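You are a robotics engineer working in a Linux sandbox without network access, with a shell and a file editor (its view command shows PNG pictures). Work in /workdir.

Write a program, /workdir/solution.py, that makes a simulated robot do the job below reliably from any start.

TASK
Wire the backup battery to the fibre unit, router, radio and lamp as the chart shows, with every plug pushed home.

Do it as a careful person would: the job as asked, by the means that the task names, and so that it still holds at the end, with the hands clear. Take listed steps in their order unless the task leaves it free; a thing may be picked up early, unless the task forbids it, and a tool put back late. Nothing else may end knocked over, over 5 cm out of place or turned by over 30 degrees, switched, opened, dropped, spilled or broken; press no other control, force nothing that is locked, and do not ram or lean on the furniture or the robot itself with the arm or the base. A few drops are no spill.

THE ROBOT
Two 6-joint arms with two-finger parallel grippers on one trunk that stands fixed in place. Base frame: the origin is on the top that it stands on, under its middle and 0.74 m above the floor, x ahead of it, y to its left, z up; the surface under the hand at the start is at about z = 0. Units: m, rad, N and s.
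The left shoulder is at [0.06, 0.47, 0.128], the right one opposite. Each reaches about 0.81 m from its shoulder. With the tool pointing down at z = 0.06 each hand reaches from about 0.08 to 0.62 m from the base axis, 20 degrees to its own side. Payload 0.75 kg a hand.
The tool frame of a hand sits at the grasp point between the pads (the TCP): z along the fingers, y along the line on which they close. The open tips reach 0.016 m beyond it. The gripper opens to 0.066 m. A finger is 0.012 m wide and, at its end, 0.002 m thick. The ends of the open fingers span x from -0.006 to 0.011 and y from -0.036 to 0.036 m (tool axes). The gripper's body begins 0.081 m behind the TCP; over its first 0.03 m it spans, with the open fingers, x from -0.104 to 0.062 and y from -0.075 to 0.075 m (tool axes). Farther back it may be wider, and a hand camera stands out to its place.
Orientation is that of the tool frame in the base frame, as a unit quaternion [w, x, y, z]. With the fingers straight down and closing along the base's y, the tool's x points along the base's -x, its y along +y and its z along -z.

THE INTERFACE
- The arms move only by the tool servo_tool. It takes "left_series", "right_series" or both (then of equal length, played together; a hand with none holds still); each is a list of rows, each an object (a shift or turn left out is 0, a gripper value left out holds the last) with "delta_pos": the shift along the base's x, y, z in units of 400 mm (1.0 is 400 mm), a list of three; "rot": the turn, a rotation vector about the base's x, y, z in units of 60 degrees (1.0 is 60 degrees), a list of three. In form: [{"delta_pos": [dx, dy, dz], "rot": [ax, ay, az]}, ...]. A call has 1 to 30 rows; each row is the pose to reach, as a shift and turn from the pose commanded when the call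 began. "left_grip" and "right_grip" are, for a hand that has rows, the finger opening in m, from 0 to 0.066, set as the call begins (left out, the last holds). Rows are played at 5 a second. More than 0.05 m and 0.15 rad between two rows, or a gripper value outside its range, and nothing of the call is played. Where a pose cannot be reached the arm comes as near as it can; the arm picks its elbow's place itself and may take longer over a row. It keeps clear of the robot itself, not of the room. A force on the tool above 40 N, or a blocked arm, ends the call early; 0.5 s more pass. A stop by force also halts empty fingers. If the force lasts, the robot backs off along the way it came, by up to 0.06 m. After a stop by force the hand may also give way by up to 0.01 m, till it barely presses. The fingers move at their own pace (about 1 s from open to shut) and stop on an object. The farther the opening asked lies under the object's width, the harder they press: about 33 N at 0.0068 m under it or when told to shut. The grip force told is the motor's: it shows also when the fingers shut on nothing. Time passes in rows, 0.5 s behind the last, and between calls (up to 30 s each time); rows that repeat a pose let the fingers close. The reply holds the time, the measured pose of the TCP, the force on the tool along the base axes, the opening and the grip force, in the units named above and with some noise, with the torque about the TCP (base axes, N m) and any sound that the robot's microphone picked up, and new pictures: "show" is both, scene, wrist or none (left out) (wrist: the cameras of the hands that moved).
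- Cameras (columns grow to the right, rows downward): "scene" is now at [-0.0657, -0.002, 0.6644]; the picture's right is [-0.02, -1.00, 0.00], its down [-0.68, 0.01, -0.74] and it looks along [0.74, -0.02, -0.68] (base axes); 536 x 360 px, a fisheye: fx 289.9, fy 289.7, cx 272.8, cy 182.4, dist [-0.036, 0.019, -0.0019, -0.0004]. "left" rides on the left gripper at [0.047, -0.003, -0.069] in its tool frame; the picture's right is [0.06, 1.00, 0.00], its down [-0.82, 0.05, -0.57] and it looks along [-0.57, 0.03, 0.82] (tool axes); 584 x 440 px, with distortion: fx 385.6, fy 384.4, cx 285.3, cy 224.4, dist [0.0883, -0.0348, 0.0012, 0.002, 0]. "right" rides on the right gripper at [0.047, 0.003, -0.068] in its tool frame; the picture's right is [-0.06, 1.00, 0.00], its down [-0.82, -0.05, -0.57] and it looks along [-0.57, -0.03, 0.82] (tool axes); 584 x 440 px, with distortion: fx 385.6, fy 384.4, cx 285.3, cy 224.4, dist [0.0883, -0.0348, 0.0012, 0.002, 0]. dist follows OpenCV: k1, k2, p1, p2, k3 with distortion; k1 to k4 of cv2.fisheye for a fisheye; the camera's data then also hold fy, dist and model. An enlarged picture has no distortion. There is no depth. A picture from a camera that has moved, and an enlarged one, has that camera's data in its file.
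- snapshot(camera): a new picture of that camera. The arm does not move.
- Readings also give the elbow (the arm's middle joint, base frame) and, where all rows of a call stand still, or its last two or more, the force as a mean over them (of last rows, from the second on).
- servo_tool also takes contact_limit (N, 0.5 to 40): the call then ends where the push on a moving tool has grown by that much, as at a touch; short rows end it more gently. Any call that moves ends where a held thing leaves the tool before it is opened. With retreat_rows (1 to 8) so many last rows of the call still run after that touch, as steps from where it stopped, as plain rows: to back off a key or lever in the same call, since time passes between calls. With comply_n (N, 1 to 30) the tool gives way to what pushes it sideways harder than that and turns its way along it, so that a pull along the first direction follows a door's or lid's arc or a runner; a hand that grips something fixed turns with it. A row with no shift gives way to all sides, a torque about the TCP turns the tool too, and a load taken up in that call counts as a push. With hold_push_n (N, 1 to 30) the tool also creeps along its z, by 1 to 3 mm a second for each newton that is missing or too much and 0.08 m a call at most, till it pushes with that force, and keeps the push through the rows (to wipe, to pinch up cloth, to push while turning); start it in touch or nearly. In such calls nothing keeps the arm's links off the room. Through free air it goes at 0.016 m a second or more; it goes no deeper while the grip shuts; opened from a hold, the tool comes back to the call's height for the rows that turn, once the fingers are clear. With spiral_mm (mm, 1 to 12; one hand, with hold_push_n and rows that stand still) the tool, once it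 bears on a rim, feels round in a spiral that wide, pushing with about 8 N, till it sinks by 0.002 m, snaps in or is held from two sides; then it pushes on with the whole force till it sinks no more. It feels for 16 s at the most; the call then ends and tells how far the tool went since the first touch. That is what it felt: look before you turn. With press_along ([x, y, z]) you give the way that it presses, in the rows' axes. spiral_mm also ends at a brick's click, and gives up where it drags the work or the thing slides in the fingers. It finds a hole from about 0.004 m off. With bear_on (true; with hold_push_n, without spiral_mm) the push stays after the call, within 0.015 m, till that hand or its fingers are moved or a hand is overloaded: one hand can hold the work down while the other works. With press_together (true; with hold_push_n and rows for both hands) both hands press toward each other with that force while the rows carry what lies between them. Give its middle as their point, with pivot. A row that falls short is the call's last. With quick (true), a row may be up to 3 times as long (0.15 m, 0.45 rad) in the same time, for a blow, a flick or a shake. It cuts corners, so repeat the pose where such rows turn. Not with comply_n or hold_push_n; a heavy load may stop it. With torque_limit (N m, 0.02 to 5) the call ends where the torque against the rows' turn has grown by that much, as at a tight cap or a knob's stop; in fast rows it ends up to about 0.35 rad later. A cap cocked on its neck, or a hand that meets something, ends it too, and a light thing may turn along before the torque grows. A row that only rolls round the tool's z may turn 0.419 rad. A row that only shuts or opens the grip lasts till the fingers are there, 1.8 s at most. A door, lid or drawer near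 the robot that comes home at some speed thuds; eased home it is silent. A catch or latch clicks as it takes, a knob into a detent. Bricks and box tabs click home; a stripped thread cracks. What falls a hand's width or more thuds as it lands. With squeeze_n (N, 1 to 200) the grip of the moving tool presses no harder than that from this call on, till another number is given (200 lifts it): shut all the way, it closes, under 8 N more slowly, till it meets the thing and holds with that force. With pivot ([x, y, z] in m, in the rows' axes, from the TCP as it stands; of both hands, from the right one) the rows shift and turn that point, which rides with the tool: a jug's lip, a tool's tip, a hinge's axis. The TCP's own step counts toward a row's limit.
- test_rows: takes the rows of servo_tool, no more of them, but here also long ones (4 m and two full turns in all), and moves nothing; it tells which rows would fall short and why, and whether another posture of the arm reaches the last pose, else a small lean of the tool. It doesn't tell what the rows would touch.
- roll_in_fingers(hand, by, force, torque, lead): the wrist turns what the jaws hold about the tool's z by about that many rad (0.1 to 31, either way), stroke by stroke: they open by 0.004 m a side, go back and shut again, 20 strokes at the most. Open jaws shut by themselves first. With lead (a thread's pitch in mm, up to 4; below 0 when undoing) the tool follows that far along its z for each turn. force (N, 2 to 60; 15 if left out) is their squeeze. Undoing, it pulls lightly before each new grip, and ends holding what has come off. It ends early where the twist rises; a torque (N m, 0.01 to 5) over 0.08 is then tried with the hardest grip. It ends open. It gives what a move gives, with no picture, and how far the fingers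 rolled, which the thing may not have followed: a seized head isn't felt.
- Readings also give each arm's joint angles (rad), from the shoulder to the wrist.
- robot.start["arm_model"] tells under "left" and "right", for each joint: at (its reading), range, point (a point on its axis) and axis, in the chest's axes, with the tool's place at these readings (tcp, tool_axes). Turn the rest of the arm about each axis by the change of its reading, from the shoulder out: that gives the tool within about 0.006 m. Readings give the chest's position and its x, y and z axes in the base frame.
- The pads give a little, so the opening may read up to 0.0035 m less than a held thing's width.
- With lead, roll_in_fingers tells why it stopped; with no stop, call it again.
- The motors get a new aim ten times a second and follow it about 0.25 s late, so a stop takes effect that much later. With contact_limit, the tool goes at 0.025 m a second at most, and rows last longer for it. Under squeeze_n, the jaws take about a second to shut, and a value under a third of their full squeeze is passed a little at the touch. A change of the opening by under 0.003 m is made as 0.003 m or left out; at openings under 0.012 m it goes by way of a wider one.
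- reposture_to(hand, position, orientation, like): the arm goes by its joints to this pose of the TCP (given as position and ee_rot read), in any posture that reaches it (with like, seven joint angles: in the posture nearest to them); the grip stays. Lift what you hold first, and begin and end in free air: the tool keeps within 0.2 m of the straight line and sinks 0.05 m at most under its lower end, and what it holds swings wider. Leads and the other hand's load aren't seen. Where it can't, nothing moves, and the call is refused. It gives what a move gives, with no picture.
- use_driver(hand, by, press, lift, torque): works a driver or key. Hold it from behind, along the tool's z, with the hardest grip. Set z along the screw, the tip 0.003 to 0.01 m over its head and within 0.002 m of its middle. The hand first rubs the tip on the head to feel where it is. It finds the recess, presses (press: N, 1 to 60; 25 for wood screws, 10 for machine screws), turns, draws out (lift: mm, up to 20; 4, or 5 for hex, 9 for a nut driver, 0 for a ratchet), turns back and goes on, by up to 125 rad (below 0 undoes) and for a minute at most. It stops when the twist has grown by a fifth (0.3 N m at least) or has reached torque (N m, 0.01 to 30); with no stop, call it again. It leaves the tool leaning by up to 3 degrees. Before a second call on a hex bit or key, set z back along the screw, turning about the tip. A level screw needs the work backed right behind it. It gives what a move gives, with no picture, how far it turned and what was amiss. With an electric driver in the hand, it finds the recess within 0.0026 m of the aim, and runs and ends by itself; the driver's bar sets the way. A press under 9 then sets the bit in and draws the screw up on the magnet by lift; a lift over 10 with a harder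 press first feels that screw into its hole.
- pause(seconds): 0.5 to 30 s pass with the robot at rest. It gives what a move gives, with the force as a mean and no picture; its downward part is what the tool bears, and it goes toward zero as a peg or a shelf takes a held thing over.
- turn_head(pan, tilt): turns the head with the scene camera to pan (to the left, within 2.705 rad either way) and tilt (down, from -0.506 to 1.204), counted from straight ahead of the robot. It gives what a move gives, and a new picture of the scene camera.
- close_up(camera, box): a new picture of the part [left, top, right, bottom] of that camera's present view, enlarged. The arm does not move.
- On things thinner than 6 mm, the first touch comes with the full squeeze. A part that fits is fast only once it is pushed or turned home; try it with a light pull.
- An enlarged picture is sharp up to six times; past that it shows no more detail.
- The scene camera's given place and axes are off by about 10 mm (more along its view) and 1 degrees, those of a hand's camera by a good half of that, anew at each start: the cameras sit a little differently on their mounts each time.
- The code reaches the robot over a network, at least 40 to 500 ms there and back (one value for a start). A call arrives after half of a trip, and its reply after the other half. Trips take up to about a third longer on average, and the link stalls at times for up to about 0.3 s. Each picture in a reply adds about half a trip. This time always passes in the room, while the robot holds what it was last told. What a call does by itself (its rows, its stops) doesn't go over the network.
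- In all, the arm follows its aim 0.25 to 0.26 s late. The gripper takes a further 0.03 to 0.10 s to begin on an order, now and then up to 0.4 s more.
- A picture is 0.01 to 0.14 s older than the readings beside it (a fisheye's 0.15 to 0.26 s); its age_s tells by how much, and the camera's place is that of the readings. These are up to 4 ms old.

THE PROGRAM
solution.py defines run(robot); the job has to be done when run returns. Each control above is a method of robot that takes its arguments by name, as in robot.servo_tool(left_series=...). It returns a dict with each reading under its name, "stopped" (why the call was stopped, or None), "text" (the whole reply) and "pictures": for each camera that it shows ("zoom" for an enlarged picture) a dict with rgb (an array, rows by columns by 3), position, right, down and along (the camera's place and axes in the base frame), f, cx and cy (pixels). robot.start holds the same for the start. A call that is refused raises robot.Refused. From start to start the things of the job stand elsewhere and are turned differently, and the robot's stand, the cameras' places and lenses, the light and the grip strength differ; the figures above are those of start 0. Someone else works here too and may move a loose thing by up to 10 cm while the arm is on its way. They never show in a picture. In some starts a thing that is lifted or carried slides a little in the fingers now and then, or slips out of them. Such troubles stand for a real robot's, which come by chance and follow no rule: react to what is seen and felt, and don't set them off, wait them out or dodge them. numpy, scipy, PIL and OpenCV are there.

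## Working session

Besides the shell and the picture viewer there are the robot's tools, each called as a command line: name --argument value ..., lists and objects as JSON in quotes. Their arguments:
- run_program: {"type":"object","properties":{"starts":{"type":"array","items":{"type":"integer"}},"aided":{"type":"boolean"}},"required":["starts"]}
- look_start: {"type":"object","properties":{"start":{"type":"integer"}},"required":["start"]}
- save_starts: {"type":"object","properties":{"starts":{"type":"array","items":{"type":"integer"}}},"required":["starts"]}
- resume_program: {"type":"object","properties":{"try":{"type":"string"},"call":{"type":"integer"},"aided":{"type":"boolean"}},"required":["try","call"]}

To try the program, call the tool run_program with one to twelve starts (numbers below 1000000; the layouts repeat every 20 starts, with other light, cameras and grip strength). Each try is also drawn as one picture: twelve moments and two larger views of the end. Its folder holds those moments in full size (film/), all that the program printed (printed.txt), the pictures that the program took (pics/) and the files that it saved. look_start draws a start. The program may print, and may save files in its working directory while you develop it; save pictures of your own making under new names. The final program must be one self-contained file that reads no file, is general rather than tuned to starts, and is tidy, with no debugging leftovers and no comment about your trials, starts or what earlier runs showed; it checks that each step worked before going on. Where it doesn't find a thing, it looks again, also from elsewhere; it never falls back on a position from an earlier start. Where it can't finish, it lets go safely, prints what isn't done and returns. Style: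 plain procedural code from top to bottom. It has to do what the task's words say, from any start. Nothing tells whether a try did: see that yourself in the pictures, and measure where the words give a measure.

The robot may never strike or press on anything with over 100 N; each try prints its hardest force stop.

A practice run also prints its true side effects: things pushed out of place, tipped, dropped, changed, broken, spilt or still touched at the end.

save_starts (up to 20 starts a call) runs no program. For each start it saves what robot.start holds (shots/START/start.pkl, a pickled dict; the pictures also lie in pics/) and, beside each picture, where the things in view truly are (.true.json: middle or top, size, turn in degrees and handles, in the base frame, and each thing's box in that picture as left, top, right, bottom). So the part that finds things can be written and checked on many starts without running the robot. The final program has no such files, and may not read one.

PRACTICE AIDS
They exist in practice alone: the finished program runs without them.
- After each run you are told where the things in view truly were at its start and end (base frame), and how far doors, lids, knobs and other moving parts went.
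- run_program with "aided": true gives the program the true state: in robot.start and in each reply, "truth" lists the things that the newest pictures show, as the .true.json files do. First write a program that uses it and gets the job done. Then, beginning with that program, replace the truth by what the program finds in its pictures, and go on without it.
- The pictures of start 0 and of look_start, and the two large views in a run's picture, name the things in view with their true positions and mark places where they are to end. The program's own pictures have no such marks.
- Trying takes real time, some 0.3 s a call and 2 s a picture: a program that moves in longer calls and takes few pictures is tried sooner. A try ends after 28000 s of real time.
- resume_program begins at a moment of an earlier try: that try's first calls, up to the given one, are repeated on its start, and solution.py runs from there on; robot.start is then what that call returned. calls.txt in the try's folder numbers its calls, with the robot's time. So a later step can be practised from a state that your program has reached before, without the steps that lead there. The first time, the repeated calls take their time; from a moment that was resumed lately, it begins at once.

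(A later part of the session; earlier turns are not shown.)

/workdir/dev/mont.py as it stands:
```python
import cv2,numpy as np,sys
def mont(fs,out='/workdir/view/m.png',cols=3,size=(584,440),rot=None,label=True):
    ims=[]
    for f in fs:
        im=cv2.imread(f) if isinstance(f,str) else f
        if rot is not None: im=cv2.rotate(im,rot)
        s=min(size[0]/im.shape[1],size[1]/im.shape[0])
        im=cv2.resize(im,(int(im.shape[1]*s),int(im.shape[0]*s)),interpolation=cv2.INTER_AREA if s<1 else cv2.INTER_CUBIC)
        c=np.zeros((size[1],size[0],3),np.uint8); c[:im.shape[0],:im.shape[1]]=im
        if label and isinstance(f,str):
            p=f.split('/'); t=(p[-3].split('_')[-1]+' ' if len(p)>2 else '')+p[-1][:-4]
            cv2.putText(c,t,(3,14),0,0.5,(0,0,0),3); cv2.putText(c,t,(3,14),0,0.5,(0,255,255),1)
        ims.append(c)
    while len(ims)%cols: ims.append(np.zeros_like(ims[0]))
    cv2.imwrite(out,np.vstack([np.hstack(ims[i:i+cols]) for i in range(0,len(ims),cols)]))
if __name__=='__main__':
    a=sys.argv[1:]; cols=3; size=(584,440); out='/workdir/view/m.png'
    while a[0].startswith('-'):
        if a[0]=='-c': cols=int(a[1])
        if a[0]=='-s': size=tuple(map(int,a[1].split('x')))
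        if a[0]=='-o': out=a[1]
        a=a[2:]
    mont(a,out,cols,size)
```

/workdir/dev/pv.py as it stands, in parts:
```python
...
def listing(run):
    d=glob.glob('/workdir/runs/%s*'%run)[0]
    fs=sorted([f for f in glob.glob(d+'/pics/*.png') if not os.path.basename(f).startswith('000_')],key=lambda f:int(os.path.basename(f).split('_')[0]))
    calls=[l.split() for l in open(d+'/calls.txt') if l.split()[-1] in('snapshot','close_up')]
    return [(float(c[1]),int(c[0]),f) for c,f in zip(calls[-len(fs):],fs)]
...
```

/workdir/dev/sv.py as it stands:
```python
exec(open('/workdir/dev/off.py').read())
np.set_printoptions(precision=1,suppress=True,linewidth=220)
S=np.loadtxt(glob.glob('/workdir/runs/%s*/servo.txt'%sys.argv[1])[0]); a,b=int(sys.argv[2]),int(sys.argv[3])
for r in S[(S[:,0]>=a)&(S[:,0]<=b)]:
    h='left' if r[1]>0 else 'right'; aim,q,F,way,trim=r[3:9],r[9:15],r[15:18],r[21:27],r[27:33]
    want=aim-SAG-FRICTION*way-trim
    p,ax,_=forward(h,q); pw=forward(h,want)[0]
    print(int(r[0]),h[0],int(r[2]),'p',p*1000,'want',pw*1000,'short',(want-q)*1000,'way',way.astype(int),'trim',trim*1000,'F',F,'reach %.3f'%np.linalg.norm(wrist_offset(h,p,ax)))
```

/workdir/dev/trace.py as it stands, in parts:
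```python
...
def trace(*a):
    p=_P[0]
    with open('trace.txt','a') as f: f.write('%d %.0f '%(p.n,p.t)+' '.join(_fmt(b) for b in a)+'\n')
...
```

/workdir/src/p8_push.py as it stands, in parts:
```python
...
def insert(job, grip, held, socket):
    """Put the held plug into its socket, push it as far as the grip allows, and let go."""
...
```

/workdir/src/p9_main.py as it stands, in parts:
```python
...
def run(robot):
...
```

```bash
cd /workdir; cat dev/e6.py; grep -a -l "spiral\|hold_push" runs/*/calls.txt runs/*/printed.txt; head -5 runs/032_start2/calls.txt | cut -c1-200; for r in 011 012 013 014 015 016; do echo == $r; head -c 1200 runs/${r}_start0/printed.txt; done
```

```text
def run(robot):
    x=X(robot); x.rec(robot.pause(seconds=0.5))
    h='right'
    x.by(h,[0,0.001,-0.003],hold=2); x.zoom(h,[200,170,380,305]); tr(x,'white')
    r=x.by(h,[0,0,0],hold=10,hold_push_n=18,press_along=[-1,0,0],spiral_mm=5); print(r['text']); x.zoom(h,[200,170,380,305]); tr(x,'white')
    r=x.by(h,[0,0,0],hold=20,hold_push_n=18,press_along=[-1,0,0]); print(r['text']); x.zoom(h,[200,170,380,305]); tr(x,'white')
    x.save()
1 1.8 s reposture_to
2 4.2 s reposture_to
3 8.8 s servo_tool
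4 10.4 s servo_tool
5 10.4 s close_up
== 011
go right t 39.5 p [ 459.1 -179.2  130.1] cmd-p [ 0.9 -0.8 19.9] rot [ 1.4 -2.   0.2] F [8.3, 6.0, -1.9] M [0.11, -0.23, -0.04] op 0.0398 0.0  
go right t 41.7 p [ 457.3 -180.5  112.7] cmd-p [2.7 0.5 7.3] rot [ 0.6 -0.7  0.1] F [-9.2, -5.5, -1.7] M [0.02, -0.17, 0.0] op 0.0398 0.0  
above right t 42.7 p [ 464.6 -177.7  100.9] cmd-p [3.6 0.3 6.9] rot [ 0.8 -1.   0.2] F [-14.2, -9.4, -2.3] M [0.03, 0.01, -0.03] op 0.0499 0.0  
plug [ 0.4615 -0.1817  0.007 ] 15.641080754028224 [0.0161 0.0299]
near right t 44.2 p [ 465.8 -180.    71.6] cmd-p [ 1.6 -0.7  3.4] rot [ 0.2 -0.4 -0.3] F [1.3, 2.3, 3.5] M [-0.14, 0.24, 0.01] op 0.0359 0.1  
settle right t 45.2 p [ 463.9 -181.8   62.6] cmd-p [ 1.4 -0.   9. ] rot [ 0.7 -0.9 -0.4] F [8.1, 5.4, 1.6] M [-0.06, 0.28, 0.0] op 0.0359 0.1  
settle right t 46.3 p [ 463.5 -182.1   61.7] cmd-p [ 1.7  1.  15.5] rot [ 1.3 -1.6 -0.3] F [13.7, 8.6, -0.3] M [-0.09, 0.21, 0.04] op 0.0359 0.1  
settle right t 47.4 p [ 463.5 -181.1   64.8] cmd-p [ 1.9  1.1 18.9] rot [ 1.4 -2.  -0.1] F [15.9, 10.7, -1.2] M [-0.19, 0.21, 0.01] op 0.0359 0.1  
settle right t 48.4 p [ 463.8 -180.9   68.6] cmd-p [ 1.9  0.9 18.4] rot [ 1.3 -1.9  0.2] F [16.9, 11.3, -0.7] M [-0.13, 0.25== 012
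near right t 73.8 p [358.3   4.6  64.3] cmd-p [-0.3 -0.6  1.7] rot [ 0.1 -0.2 -0. ] F [14.0, 19.9, -0.9] M [-0.2, 0.23, 0.08] op 0.0159 33.5  
settle right t 74.9 p [357.5   3.9  47.4] cmd-p [ 0.2 -0.5  0.3] rot [ 0.1 -0.3  0.3] F [13.7, 20.0, -0.2] M [-0.17, 0.22, -0.03] op 0.0159 33.0  
TRUTH [('white flat plug', [0.355, 0.003, 0.038], 90.0, 90), ('white small flat plug', [0.548, 0.226, 0.005], 24.0, 90)]
to right t 76.3 p [353.3   3.7  47.2] cmd-p [-0.6 -0.3  0.5] rot [ 0.2 -0.3  0.1] F [15.5, 22.1, 0.2] M [-0.17, 0.22, 0.04] op 0.0159 32.9  
TRUTH [('white flat plug', [0.351, 0.003, 0.038], 90.0, 90), ('white small flat plug', [0.548, 0.226, 0.005], 24.0, 90)]
to right t 77.8 p [348.3   3.9  47.7] cmd-p [-0.6 -0.5  0. ] rot [ 0.1 -0.2 -0. ] F [14.9, 22.0, -1.1] M [-0.23, 0.23, 0.08] op 0.0159 33.0  
TRUTH [('white flat plug', [0.346, 0.003, 0.038], 90.0, 90), ('white small flat plug', [0.548, 0.226, 0.005], 24.0, 90)]
to right t 79.2 p [343.4   3.7  47.9] cmd-p [-0.7 -0.3 -0.2] rot [ 0.2 -0.2  0.1] F [14.0, 20.3, -0.6] M [-0.15, 0.25, 0.02] op 0.0159 32.9  
TRUTH [('white flat plug', [0.341, 0.003, 0.038], 90.0, 90), ('white small flat plug', [0.548, 0.226, 0.005], 25.0, 90)]
== 013
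to right t 82.3 p [341.1   3.3  47.8] cmd-p [-3.4  0.1 -0.1] rot [0.  0.2 0.3] F [15.7, 20.8, -1.4] M [-0.17, 0.22, 0.01] op 0.0159 32.9  
[0.983, 0.883, 0.0, 0.78, 0.143, 1.573, -2.161]
TRUTH [('white flat plug', [0.339, 0.003, 0.038], 89.0, 90), ('white small flat plug', [0.548, 0.226, 0.005], 25.0, 90)]
to right t 83.8 p [341.4   1.4  48.4] cmd-p [-8.7  2.  -0.7] rot [-0.1  0.5  0.7] F [15.7, 20.2, -1.0] M [-0.15, 0.21, 0.03] op 0.0159 33.1  
[0.983, 0.867, 0.0, 0.806, 0.14, 1.555, -2.155]
TRUTH [('white flat plug', [0.339, 0.001, 0.039], 89.0, 90), ('white small flat plug', [0.548, 0.226, 0.005], 25.0, 90)]
to right t 85.3 p [341.2  -1.4  49. ] cmd-p [-13.5   4.8  -1.3] rot [-0.2  0.8  1.3] F [17.9, 19.6, -2.0] M [-0.08, 0.17, -0.03] op 0.0159 33.1  
[0.981, 0.848, 0.0, 0.84, 0.136, 1.538, -2.15]
TRUTH [('white flat plug', [0.339, -0.002, 0.039], 88.0, 90), ('white small flat plug', [0.548, 0.226, 0.005], 25.0, 90)]
to right t 86.7 p [341.5  -3.5  49.6] cmd-p [-18.8   6.9  -1.9] rot [-0.3  1.1  1.8] F [18.6, 19.6, -1.9] M [-0.12, 0.18, 0.0] op 0.0159 33.0  
[0.979, 0.834, 0.0, 0.866, 0.133, 1.52, -2.145]
TRUTH [('white flat plug', [0.339, -0.004, 0.04], 88.0, 89), ('white small== 014
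go right t 1.6 p [ 402.3 -349.5  240.8] cmd-p [-2.3 -0.5  9.2] rot [ 0.6 -1.4 -0.1] F [11.6, 4.5, 4.2] M [-0.17, 0.2, 0.03] op 0.066 0.1  
refused it found no way there; nothing moved
go left t 4.4 p [483.4 231.7  44.7] cmd-p [2.  0.2 3.6] rot [-0.4 -0.7 -0.3] F [0.1, -1.2, 4.2] M [0.06, 0.19, 0.06] op 0.066 0.1  
go left t 7.2 p [497.2 339.   76. ] cmd-p [ 1.8 -0.9  6.5] rot [-0.5 -0.5 -0.4] F [-16.7, 4.4, -1.1] M [0.01, -0.24, 0.01] op 0.066 0.1  
go left t 10.2 p [434.9 350.4  39.6] cmd-p [ 2.7 -2.   9.7] rot [-0.5 -1.7 -0.3] F [8.3, -2.3, -2.1] M [0.02, 0.26, 0.04] op 0.066 0.1  
refused it found no way there; nothing moved
Traceback (most recent call last):
  File "solution.py", line 161, in run
    x.go(h,p,R); zat(x,h,P,0.036)
                 ~~~^^^^^^^^^^^^^
  File "solution.py", line 151, in zat
    return x.zoom(h,[max(0,u-s),max(0,v-s*0.75),min(584,u+s),min(440,v+s*0.75)])
           ~~~~~~^^^^^^^^^^^^^^^^^^^^^^^^^^^^^^^^^^^^^^^^^^^^^^^^^^^^^^^^^^^^^^^
go right t 1.6 p [ 402.3 -349.5  240.8] cmd-p [-2.3 -0.5  9.2] rot [ 0.6 -1.4 -0.1] F [11.6, 4.5, 4.2] M [-0.17, 0.2, 0.03] op 0.066 0.1  
go left t 5.0 p [547.2 227.3  86.3] cmd-p [1.8 0.7 5. ] rot [-0.3 -0.5  0. ] F [0.3, -1.8, 3.7] M [0.17, 0.11, 0.04] op 0.066 0.1  
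go left t 8.5 p [474.8 236.2  38.7] cmd-p [ 2.5 -3.6 15.4] rot [-1.3 -1.7  0.3] F [5.5, -3.5, -4.3] M [-0.12, -0.23, -0.09] op 0.066 0.1  
go left t 12.4 p [497.8 336.   79. ] cmd-p [ 2.5  0.8 13.3] rot [-0.6 -1.7  0.1] F [9.7, -3.1, -1.2] M [0.07, 0.23, 0.05] op 0.066 0.0  
go left t 16.0 p [428.4 351.8  46.2] cmd-p [ 1.2 -1.7  8.9] rot [-0.5 -1.1  0.2] F [7.2, -2.0, -4.0] M [-0.01, -0.22, -0.07] op 0.066 0.0  
go left t 18.7 p [475.4 155.2  84.2] cmd-p [ 3.1 -4.   8.1] rot [-0.2 -0.9 -0.2] F [-5.5, 6.3, 0.6] M [-0.11, 0.05, 0.02] op 0.066 0.0  
go left t 22.2 p [406.8 140.6  44. ] cmd-p [ 1.  -2.3 11.1] rot [-1.1 -0.9  0.3] F [5.0, -6.2, -1.0] M [0.16, 0.05, 0.0] op 0.066 0.1  
go left t 24.3 p [400.9 349.2 237.6] cmd-p [-0.9  0.8 12.4] rot [-0.7 -1.5 -0.1] F [1.5, -0.7, -3.4] M [-0.01, -0.18, 0.0] op 0.066 0.1  
go right t 26.8 p [ 485.4 -264.5   89.6] cmd-p [-0.4  2.4  2.5] rot [ 0.1 -0.3  0.7] F [0.4, 0.9, 3.4]== 016
to right t 82.3 p [343.6   4.3  48.3] cmd-p [-0.1  0.2 -3.2] rot [-0.2  0.1  0. ] F [5.1, 8.2, -0.3] M [-0.18, 0.18, 0.03] op 0.0159 33.1  
TRUTH [('white flat plug', [0.341, 0.003, 0.039], 90.0, 90), ('white small flat plug', [0.548, 0.226, 0.005], 25.0, 90)]
to right t 93.0 p [336.6   3.8  53.9] cmd-p [ 6.9  0.7 -8.8] rot [-1.4  3.1  5. ] F [-8.4, -12.0, -6.0] M [0.17, -0.12, 0.01] op 0.0159 32.8 stopped in row 11 (right hand): the force on the tool passed its limit at 40 N (the readings are from after the stop); the commanded pose is now the measured one the right tool went since the first touch: [-0.0046, 0.0048, 0.0071] | stops so far: 1, the hardest at 40 N | stopped in row 11 (right hand): the force on the tool passed its limit at 40 N (the readings are from after the stop); the commanded pose is now the measured one
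time_s: 93.0
left_position: [0.4194, 0.3503, 0.1929]
left_ee_rot: [-0.009, 0.0, 1.0, 0.004]
left_contact_force: [-0.4, 0.1, -0.5]
left_mean force: [0.42, -0.25, -0.06]
left_moment: [0.01, 0.0, 0.0]
left_opening: 0.066
left_grasp_force: 0.2
left_joint angles: [0.321, 0.082, 0.0, 1.587, 0.0, 1.492, 0.321]
left_elbow: [0.1401, 0.4431, 0.4219]
right_position: [0.336
```

```bash
cd /workdir; python3 dev/sv.py 032_start2 260 288; python3 dev/sv.py 032_start2 935 960
```

```text
260 l 0 p [357.9  11.   60.5] want [358.1  10.3  60.4] short [ -0.8   5.7 -10.2   3.2   6.5  -0.9] way [ 1 -1  1  1 -1  1] trim [ 0.2 -8.4  1.2  0.6 -3.1  0.2] F [ 12.8 -16.7  -1.4] reach 0.571
263 l 0 p [353.7  10.1  61.1] want [352.8  10.2  60.7] short [  2.4  -6.5  13.3  -3.2 -10.6   3.4] way [ 1 -1  1 -1 -1  1] trim [-0.4 -3.8 -7.   3.2  2.2 -0.6] F [ 12.4 -18.   -1.1] reach 0.570
265 l 0 p [352.3   9.9  60.1] want [351.2  10.2  60.3] short [ 2.5 -5.9 10.1 -2.9 -5.7  3.4] way [ 1 -1  1 -1 -1  1] trim [ 1.  -7.7  1.   1.3 -4.2  1.5] F [ 12.1 -18.3  -0.5] reach 0.569
267 l 0 p [346.8   9.6  61.2] want [347.2  10.   60.3] short [-3.   0.3  2.9  5.7 -2.5 -5.2] way [ 1 -1  1 -1 -1  1] trim [  2.2 -10.7   6.   -0.1  -7.1   3.2] F [ 11.9 -17.7  -1.2] reach 0.566
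269 l 0 p [342.8  10.6  60.8] want [343.1  10.2  60.4] short [-0.1  5.9 -9.5 -0.3  7.1 -1.3] way [ 1 -1  1  1 -1  1] trim [  1.2 -10.6   7.    1.9  -8.    1.4] F [ 11.8 -16.7  -0.9] reach 0.563
271 l 0 p [340.9  11.1  60.4] want [337.6  10.1  60.1] short [ 6.1  4.6 -7.2  0.1 11.4  0.1] way [ 1 -1  1  1 -1  1] trim [ 1.1 -8.8  4.2  1.8 -5.8  1. ] F [ 13.1 -18.2  -0.4] reach 0.560
274 l 0 p [340.  12.  61.] want [320.8   2.3  58.9] short [35.5  4.   0.8 11.8  4.7  0. ] way [ 1  1 -1  1  1  1] trim [ 1.1 -8.8  4.2  1.8 -5.8  1. ] F [-3.3 15.  -1.9] reach 0.562
277 l 0 p [339.9  11.9  61. ] want [317.5  -0.4  59.1] short [42.8  1.3  5.1 12.7 -3.1  5. ] way [ 1  1 -1  1  1  1] trim [ 1.1 -8.8  4.2  1.8 -5.8  1. ] F [0.2 9.5 0.4] reach 0.562
280 l 0 p [339.8  11.5  61. ] want [315.1  -2.7  58.4] short [48.2  1.9  6.1 13.2 -7.8 10.4] way [ 1  1 -1  1  1  1] trim [ 1.1 -8.8  4.2  1.8 -5.8  1. ] F [-0.1 14.2  1.2] reach 0.562
283 l 0 p [340.2   8.3  59.9] want [312.8  -4.6  57.1] short [51.4  1.4  8.1 12.5  1.9 11.5] way [ 1  1 -1  1  1  1] trim [ 1.1 -8.8  4.2  1.8 -5.8  1. ] F [11.2 -1.7  3.7] reach 0.562
286 l 0 p [340.9  11.9  59.6] want [340.1  10.6  60.4] short [  2.9   8.3 -17.9  -1.1  15.6   0.1] way [ 1 -1  1  1 -1  1] trim [ 1.1 -8.8  4.2  1.8 -5.8  1. ] F [ 11.4 -14.8  -2.2] reach 0.560
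287 l 0 p [354.    9.5  61.1] want [355.1  10.9  59.6] short [-2.2  7.4 -8.5 -2.5 10.3 -5.8] way [-1  1 -1  1  1 -1] trim [ 1.1 -8.8  4.2  1.8 -5.8  1. ] F [-9.5 13.  -1.4] reach 0.569
288 l 0 p [370.3   9.4  59.2] want [369.8  10.5  59.4] short [ 0.1 -0.7  0.8 -1.2  5.3 -2.2] way [-1  1  1 -1 -1 -1] trim [ 1.1 -8.8  4.2  1.8 -5.8  1. ] F [ 0.9 -1.9  3.4] reach 0.578
936 l 0 p [360.4 130.7  68. ] want [360.  131.   68.1] short [-0.1 -2.5  3.8  0.3 -2.3 -0.5] way [ 1 -1  1  1 -1  1] trim [ 1.9 -2.  -0.8 -0.1  1.4 -0.6] F [12.4 -8.8 -3.1] reach 0.514
938 l 0 p [353.  130.6  68.6] want [353.2 130.8  68. ] short [-1.   0.5  1.6  1.2 -2.2 -3.1] way [ 1 -1  1  1 -1  1] trim [ 1.8 -3.5  1.5  0.1  0.1 -0.9] F [10.4 -8.3 -2.2] reach 0.508
940 l 0 p [348.5 130.8  67.3] want [349.2 130.8  67.5] short [-1.6  1.2 -2.5  1.5  1.3 -1.3] way [ 1 -1  1  1 -1  1] trim [ 1.3 -3.2  2.3  0.7 -1.  -2.5] F [11.1 -8.8 -3.4] reach 0.505
942 l 0 p [344.9 131.2  67.8] want [345.2 130.8  67.4] short [-0.3  2.1 -1.9  1.4  0.  -0.3] way [ 1 -1  1  1 -1  1] trim [ 0.7 -2.8  1.4  1.2 -0.6 -2.9] F [11.4 -9.  -2. ] reach 0.502
944 l 0 p [342.1 131.9  67.6] want [339.7 130.8  67.5] short [ 4.7  2.1 -1.4  1.7  5.9 -3.2] way [ 1 -1  1  1 -1  1] trim [ 0.6 -2.2  0.9  1.6 -0.6 -3. ] F [11.7 -9.8 -3.4] reach 0.498
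947 l 0 p [341.3 131.8  67.6] want [328.2 126.   66. ] short [25.4  2.7  7.9 11.  10.3 -2.3] way [ 1  1 -1  1  1  1] trim [ 0.6 -2.2  0.9  1.6 -0.6 -3. ] F [5.  2.3 2. ] reach 0.499
950 l 0 p [341.2 131.7  67.6] want [326.  123.   66.4] short [31.9  0.8  9.5 15.2  4.5  1.3] way [ 1  1 -1  1  1  1] trim [ 0.6 -2.2  0.9  1.6 -0.6 -3. ] F [-2.4  9.3  1.1] reach 0.499
953 l 0 p [341.1 131.6  67.6] want [324.6 120.   67.1] short [37.2  0.6  7.1 19.3  0.8  4.4] way [ 1  1 -1  1  1  1] trim [ 0.6 -2.2  0.9  1.6 -0.6 -3. ] F [0.9 8.2 3.7] reach 0.499
956 l 0 p [340.8 131.5  67.7] want [323.2 117.2  67.3] short [42.6  1.   5.5 21.3 -3.9  7.1] way [ 1  1 -1  1  1  1] trim [ 0.6 -2.2  0.9  1.6 -0.6 -3. ] F [0.4 9.8 2.7] reach 0.499
959 l 0 p [341.1 131.3  67.6] want [340.7 131.1  67.6] short [ 1.4 -2.9  4.1 -1.1 -5.2 -1. ] way [ 1 -1  1  1 -1  1] trim [ 0.6 -2.2  0.9  1.6 -0.6 -3. ] F [11.6 -9.1 -3.3] reach 0.500
960 l 0 p [357.6 131.2  68. ] want [357.1 131.5  67.1] short [ 0.6  0.6  2.3 -1.2 -1.   5.6] way [-1  1 -1 -1  1 -1] trim [ 0.6 -2.2  0.9  1.6 -0.6 -3. ] F [-9.1  7.7 -0.3] reach 0.511
```

```bash
cd /workdir; cat dev/pv.py | head -30; python3 dev/pv.py 032_start2 -c 3 -s 584x440 436 444 446.4 448.3 452 454
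```

```text
# pv.py RUN [-c n] [-s WxH] t0:t1 ... | t ...   -> montage of the program's pictures by robot time
import sys,glob,os,cv2,numpy as np
sys.path.insert(0,'/workdir/dev')
from mont import mont
def listing(run):
    d=glob.glob('/workdir/runs/%s*'%run)[0]
    fs=sorted([f for f in glob.glob(d+'/pics/*.png') if not os.path.basename(f).startswith('000_')],key=lambda f:int(os.path.basename(f).split('_')[0]))
    calls=[l.split() for l in open(d+'/calls.txt') if l.split()[-1] in('snapshot','close_up')]
    return [(float(c[1]),int(c[0]),f) for c,f in zip(calls[-len(fs):],fs)]
if __name__=='__main__':
    a=sys.argv[1:]; L=listing(a[0]); a=a[1:]; cols=4; size=(438,330)
    while a[0].startswith('-'):
        if a[0]=='-c': cols=int(a[1])
        if a[0]=='-s': size=tuple(map(int,a[1].split('x')))
        a=a[2:]
    sel=[]
    for x in a:
        if ':' in x:
            p=[float(v) for v in x.split(':')]; sel+=[l for l in L if p[0]<=l[0]<=p[1]][::int(p[2]) if len(p)>2 else 1]
        else: sel.append(min(L,key=lambda l:abs(l[0]-float(x))))
    ims=[]
    for t,c,f in sel:
        im=cv2.resize(cv2.imread(f),size,interpolation=cv2.INTER_AREA); s='%.1f c%d %s'%(t,c,os.path.basename(f)[:-4])
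        cv2.putText(im,s,(3,14),0,0.5,(0,0,0),3); cv2.putText(im,s,(3,14),0,0.5,(0,255,255),1); ims.append(im)
    if os.path.exists('/workdir/view/m.png'): os.remove('/workdir/view/m.png')
    mont(ims,cols=cols,size=size)
```

View /workdir/view/m.png

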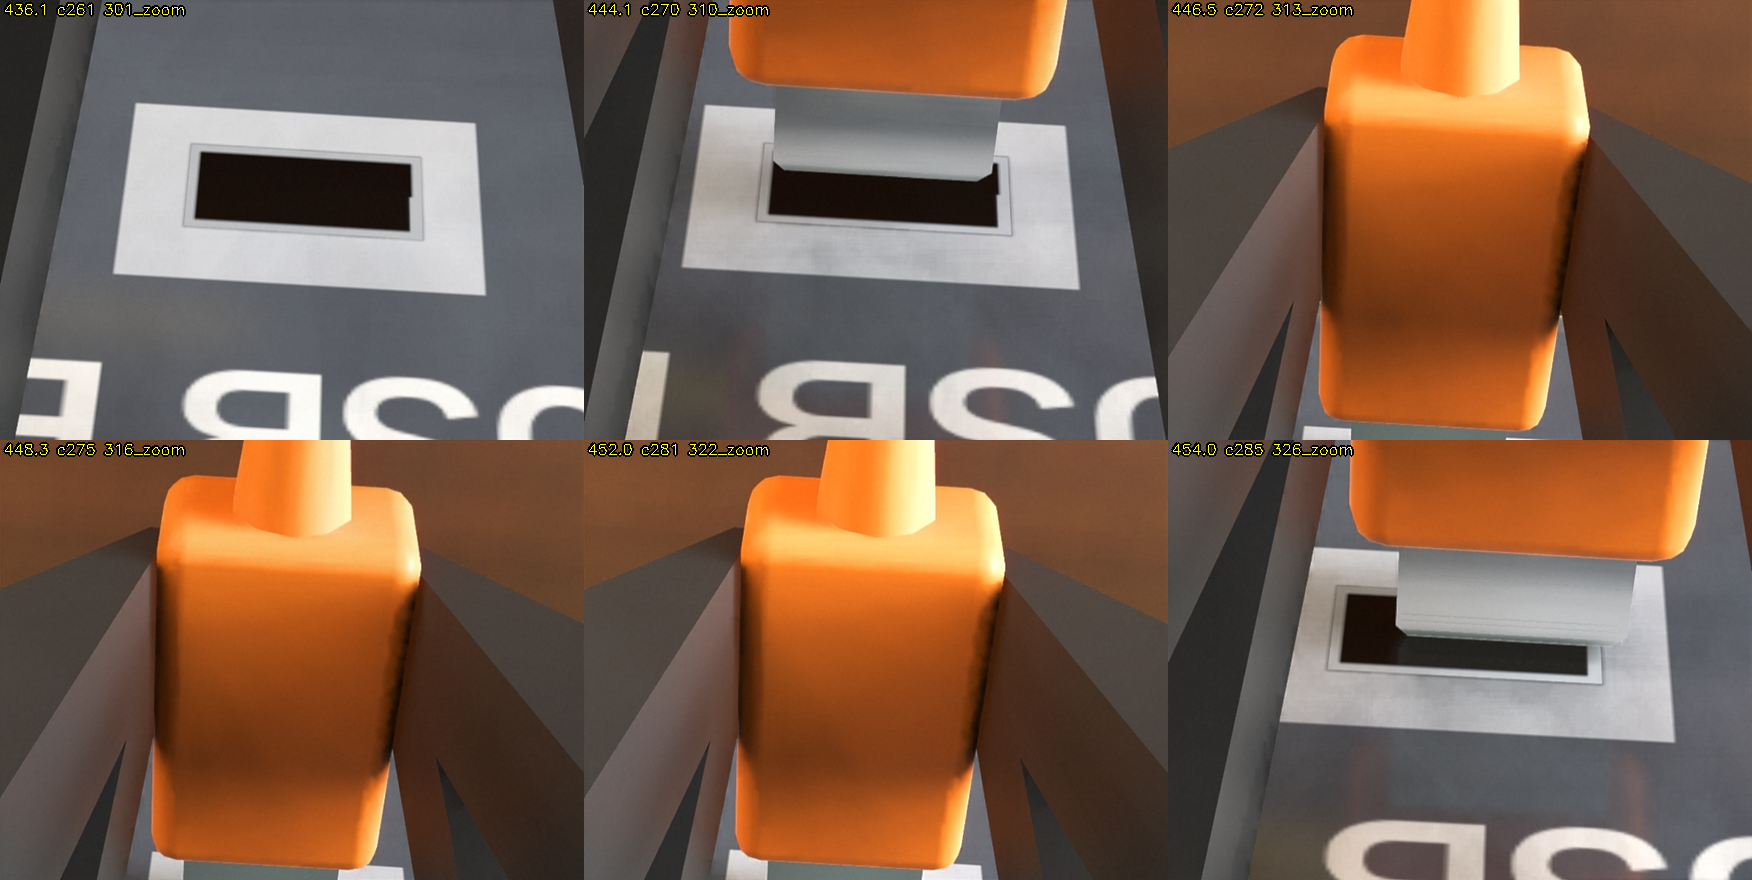

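```bash
cd /workdir; python3 - <<'E'
import sys; sys.path.insert(0,'dev')
from pv import listing
import cv2, numpy as np
from mont import mont
def get(run,call):
    return [l for l in listing(run) if l[1]==call][0]
import subprocess
print(subprocess.run("awk '$1>=128 && $1<=172' runs/032_start0/trace.txt | grep -a 'sight\|drive' | cut -c1-120; awk '$1>=739 && $1<=797' runs/032_start0/trace.txt | grep -a 'sight\|drive' | cut -c1-120; awk '$1>=429 && $1<=467' runs/032_start2/trace.txt | grep -a 'sight\|drive' | cut -c1-120",shell=True,capture_output=True,text=True).stdout)
E
cat shots/2/pics/000_scene.true.json | head -c 3000
```

```text
140 262  sight 0.9713 miss [-30.01 0.066 -0.69] gap 40.71 [-0.4941 -0.8957 -0.5227] at [314.2 48.2 36.86] [-0.2365 -4.74
142 264  sight 0.9519 miss [-22.09 -0.8204 -0.5088] gap 31.83 [-0.005 0.3897 0.1867] at [314.2 48.34 37.45] [-0.1948 -4.
145 267  sight 0.9377 miss [-15.75 0.2207 0.156] gap 24.44 [0.043 0.1452 0.086] at [314.2 48.26 37.44] [-0.1921 -4.473 0
147 269  sight 0.9333 miss [-11.48 0.2671 0.2565] gap 20.01 [0.037 0.1898 0.010] at [314.2 48.28 37.85] [-0.1963 -4.475 
149 271  sight 0.9412 miss [-7.395 0.9649 0.1151] gap 16.24 [0.1926 -0.073 0.1909] at [314.1 48.38 38.14] [-0.1978 -4.47
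151 274  sight 0.9568 miss [-3.385 0.1376 0.089] gap 12.3 [0.064 -0.1602 0.1616] at [314.1 48.33 38.42] [-0.1975 -4.471 
154 276  sight 0.9367 miss [0.9393 -0.7339 -0.070] gap 8.234 [-0.021 -0.2349 0.117] at [314.1 48.51 38.38] [-0.1996 -4.4
154 276 drive 5 0.010 False slid -0.1468
157 278  sight 0.9407 miss [1.38 -0.8925 -0.051] gap 7.799 [-0.4198 -0.337 0.081] at [314.1 48.26 38.24] [-0.2019 -4.461
157 278 drive 5 1.51 False slid -0.1544
160 280  sight 0.9727 miss [3.43 -0.004 -0.2252] gap 5.963 [-0.5488 -0.2486 -0.4685] at [314.1 48.16 38.46] [-0.206 -4.4
160 280 drive 5 3.01 True slid -0.14
163 282  sight 0.9769 miss [4.529 -0.054 -0.075] gap 4.57 [-0.2681 0.016 0.3059] at [314.1 48 38.48] [-0.2074 -4.46 0.43
163 282 drive 8 3.01 True slid -0.1155
166 284  sight 0.9869 miss [6.666 -0.1778 0.6291] gap 1.474 [-0.4087 0.043 0.4764] at [314.1 47.67 37.96] [-0.214 -4.46 
166 284 drive 11 3.01 True slid -0.006
169 287  sight 0.4219 miss [9.617 -0.025 1.73] gap -2.726 [-0.2353 -0.5191 0.1615] at [314.2 47.76 37.23] [-0.2139 -4.46
169 287 drive 14 3.01 True slid 0.040
172 288  sight 0.4393 miss [9.222 -0.8572 2.52] gap -3.339 [-0.1655 -0.4716 0.084] at [314.3 47.76 36.51] [-0.2143 -4.46
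172 288 drive 17 3.01 True slid 0.089
751 1230  sight 0.9739 miss [-30.89 -7.139 1.15] gap 37.82 [0.9359 1.591 -0.081] at [313.9 -2.416 38.65] [-0.5288 -4.053
753 1233  sight 0.9526 miss [-19.05 -0.6085 -1.554] gap 29.83 [1.666 1.163 -0.1412] at [313.5 -2.396 39.13] [-0.6457 -4.
756 1236  sight 0.9364 miss [-14.52 2.547 4.467] gap 17.77 [1.526 0.776 0.5967] at [313.6 -2.599 38.98] [-0.6411 -4.033 
758 1238  sight 0.9415 miss [-11.9 1.688 4.839] gap 14.93 [1.13 0.496 0.3412] at [313.5 -2.525 39.34] [-0.6376 -4.03 0.5
760 1241  sight 0.9046 miss [-6.503 -0.069 -0.1768] gap 15.79 [-0.1557 -0.2266 -0.1528] at [313.5 -2.152 39.58] [-0.6378
762 1243  sight 0.8806 miss [-2.001 -1.944 -5] gap 17.59 [-0.7342 -0.5544 -0.1681] at [313.5 -2.298 39.59] [-0.6399 -4.0
765 1246  sight 0.8907 miss [0.8054 -2.197 -4.219] gap 13.32 [-0.6212 -0.078 0.205] at [313.5 -2.308 39.68] [-0.6414 -4.
765 1246 drive 5 0.010 False slid 0.003
771 1255  sight 0.9742 miss [-25.02 0.7116 -0.6926] gap 34.63 [1.603 1.249 0.3215] at [313.7 -2.336 38.78] [-0.6215 -4.0
773 1257  sight 0.9523 miss [-16.52 -1.328 -1.598] gap 27.54 [0.796 0.5432 0.1211] at [313.3 -2.242 39] [-0.5904 -3.973 
776 1259  sight 0.943 miss [-13.26 1.367 1.557] gap 20.14 [0.6979 0.4345 0.045] at [313.3 -2.473 38.99] [-0.6001 -3.975 
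778 1262  sight 0.9428 miss [-9.998 -1.89 -4.435] gap 25.18 [-0.3776 -0.2625 0.1326] at [313.3 -2.544 39.05] [-0.608 -3.
780 1264  sight 0.9163 miss [-7.205 -0.6637 1.627] gap 14.26 [-0.1205 -0.2011 -0.078] at [313.3 -2.605 39.05] [-0.6137 -
782 1266  sight 0.9393 miss [-4.076 0.3871 0.2835] gap 12.73 [0.2062 0.017 -0.1863] at [313.3 -2.425 39.4] [-0.6195 -3.9
785 1269  sight 0.9068 miss [0.3868 0.4325 0.020] gap 8.43 [-0.086 0.6005 -0.052] at [313.3 -2.198 39.49] [-0.6207 -3.97
785 1269 drive 5 0.010 False slid 0.025
788 1271  sight 0.9578 miss [3.391 -0.1037 0.031] gap 5.439 [-0.491 0.5223 0.3361] at [313.3 -2.616 39.93] [-0.623 -3.97
788 1271 drive 8 0.010 True slid 0.030
791 1273  sight 0.9781 miss [5.973 -0.2312 0.8296] gap 2.073 [-0.4538 0.2111 0.6318] at [313.3 -3.004 39.17] [-0.6248 -3
791 1273 drive 11 0.010 True slid 0.038
794 1275  sight 0.9723 miss [9.169 -0.1014 0.058] gap -0.2755 [-0.3777 0.1868 0.1927] at [313.3 -3.045 39.88] [-0.6257 -
794 1275 drive 14 0.010 True slid 0.052
797 1277  sight 0.701 miss [9.367 -0.8171 -0.091] gap -0.2561 [-0.5739 -0.064 0.1481] at [313.3 -2.898 40.21] [-0.6294 -
797 1277 drive 17 0.010 True slid 0.041
441 675  sight 0.9747 miss [-23.06 0.7523 -0.071] gap 32.75 [-0.294 -1.754 0.1229] at [320.3 -49.73 41.61] [-4.04 -1.027
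443 677  sight 0.9579 miss [-18.39 -0.1878 0.7924] gap 26.38 [0.3038 -0.2516 -0.022] at [320.2 -50.3 42.09] [-3.971 -0.9
446 678  sight 0.9443 miss [-11.79 -0.1622 0.207] gap 20.47 [0.148 0.1995 0.037] at [320.1 -50.64 41.86] [-3.965 -0.9548
448 680  sight 0.9523 miss [-11.35 -0.4644 0.7537] gap 19.38 [-0.028 0.043 0.1475] at [320.1 -50.61 41.82] [-3.961 -0.94
450 682  sight 0.945 miss [-7.247 -0.3903 -0.4436] gap 16.77 [-0.2644 0.079 0.1749] at [320.1 -50.8 41.46] [-3.955 -0.94
452 684  sight 0.9316 miss [-4.178 0.2861 -0.4056] gap 13.64 [-0.219 0.077 0.161] at [320.1 -51.18 41.14] [-3.95 -0.9441
455 687  sight 0.9062 miss [0.8177 0.1681 0.1472] gap 7.944 [-0.2221 0.2901 -0.5764] at [320.1 -51.55 41.61] [-3.947 -0.
455 687 drive 5 0.010 False slid 0.032
458 688  sight 0.9625 miss [4.284 0.1216 0.088] gap 4.727 [-0.2026 -0.4169 -0.6931] at [320.1 -52.19 41.37] [-3.944 -0.9
458 688 drive 8 0.010 True slid -0.019
461 690  sight 0.992 miss [7.089 0.1841 0.4513] gap 1.568 [-0.2229 -0.5389 -0.9222] at [320.1 -52.48 40.82] [-3.947 -0.9
461 690 drive 11 0.010 True slid 0.011
464 692  sight 0.9934 miss [8.659 0.7242 0.3413] gap 0.1046 [-0.4312 -0.4547 0.043] at [320.1 -52.46 41.11] [-3.948 -0.9
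464 692 drive 14 0.010 True slid 0.009
467 694  sight 0.9685 miss [8.978 0.1435 0.036] gap 0.069 [-0.6346 -0.3372 0.307] at [320.1 -52.02 41.63] [-3.942 -0.937
467 694 drive 17 0.010 True slid 0.020

{"time_s": 0.0, "things": [{"name": "yellow lead", "centre": [0.389, -0.006, 0.003], "corners": [[0.44, 0.211, 0.006], [0.44, 0.211, 0.006], [0.354, -0.228, 0.006], [0.354, -0.228, 0.006]], "top_z": 0.006, "box": [204, 198, 356, 226]}, {"name": "yellow round plug", "centre": [0.445, 0.232, 0.006], "size": [0.012, 0.012, 0.048], "yaw": -14.0, "tilt": 90, "foot_top_z": [-0.001, 0.013]}, {"name": "yellow round plug", "centre": [0.351, -0.249, 0.006], "size": [0.012, 0.012, 0.048], "yaw": 171.0, "tilt": 90, "foot_top_z": [-0.001, 0.013]}, {"name": "blue lead", "centre": [0.4, 0.02, 0.004], "corners": [[0.395, -0.189, 0.006], [0.358, 0.235, 0.006], [0.358, 0.235, 0.006], [0.395, -0.189, 0.006]], "top_z": 0.006, "box": [190, 199, 338, 221]}, {"name": "blue round plug", "centre": [0.385, -0.208, 0.006], "size": [0.012, 0.012, 0.048], "yaw": 152.0, "tilt": 90, "foot_top_z": [-0.001, 0.013]}, {"name": "white lead", "centre": [0.56, -0.055, 0.003], "corners": [[0.548, -0.279, 0.005], [0.572, 0.168, 0.005], [0.572, 0.168, 0.005], [0.548, -0.279, 0.005]], "top_z": 0.005, "box": [224, 167, 360, 176]}, {"name": "white flat plug", "centre": [0.547, -0.301, 0.005], "size": [0.017, 0.01, 0.047], "yaw": 177.0, "tilt": 90, "foot_top_z": [0.0, 0.011], "box": [360, 172, 374, 179]}, {"name": "white small flat plug", "centre": [0.573, 0.189, 0.005], "size": [0.017, 0.01, 0.044], "yaw": -3.0, "tilt": 90, "foot_top_z": [0.0, 0.011], "box": [210, 165, 224, 171]}, {"name": "orange lead", "centre": [0.471, -0.139, 0.003], "corners": [[0.497, -0.358, 0.005], [0.473, 0.076, 0.006], [0.473, 0.076, 0.006],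 [0.497, -0.358, 0.005]], "top_z": 0.007, "box": [250, 186, 386, 202]}, {"name": "orange flat plug", "centre": [0.496, -0.379, 0.005], "size": [0.017, 0.01, 0.047], "yaw": 180.0, "tilt": 90, "foot_top_z": [0.0, 0.011], "box": [386, 185, 399, 190]}]}<stdin>:8: SyntaxWarning: invalid escape sequence '\|'
```

```bash
cd /workdir; cat > dev/pc.py <<'E'
# pc.py [-c n] [-s WxH] RUN:call,call ...   montage by call number
import sys,os,cv2
sys.path.insert(0,'/workdir/dev')
from pv import listing
from mont import mont
a=sys.argv[1:]; cols=4; size=(438,330)
while a[0].startswith('-'):
    if a[0]=='-c': cols=int(a[1])
    if a[0]=='-s': size=tuple(map(int,a[1].split('x')))
    a=a[2:]
ims=[]
for x in a:
    run,cs=x.split(':'); L=listing(run)
    for c in cs.split(','):
        if '-' in c: lo,hi=map(int,c.split('-')); sel=[l for l in L if lo<=l[1]<=hi]
        else: sel=[min(L,key=lambda l:abs(l[1]-int(c)))]
        for t,c,f in sel:
            im=cv2.resize(cv2.imread(f),size,interpolation=cv2.INTER_AREA); s='%s c%d'%(run,c)
            cv2.putText(im,s,(3,14),0,0.5,(0,0,0),3); cv2.putText(im,s,(3,14),0,0.5,(0,255,255),1); ims.append(im)
if os.path.exists('/workdir/view/m.png'): os.remove('/workdir/view/m.png')
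mont(ims,cols=cols,size=size)
E
python3 dev/pc.py 032_start0:142,151,154,160,753,785 032_start2:443,455,241,273,305,337
```

```text
(no output)
```

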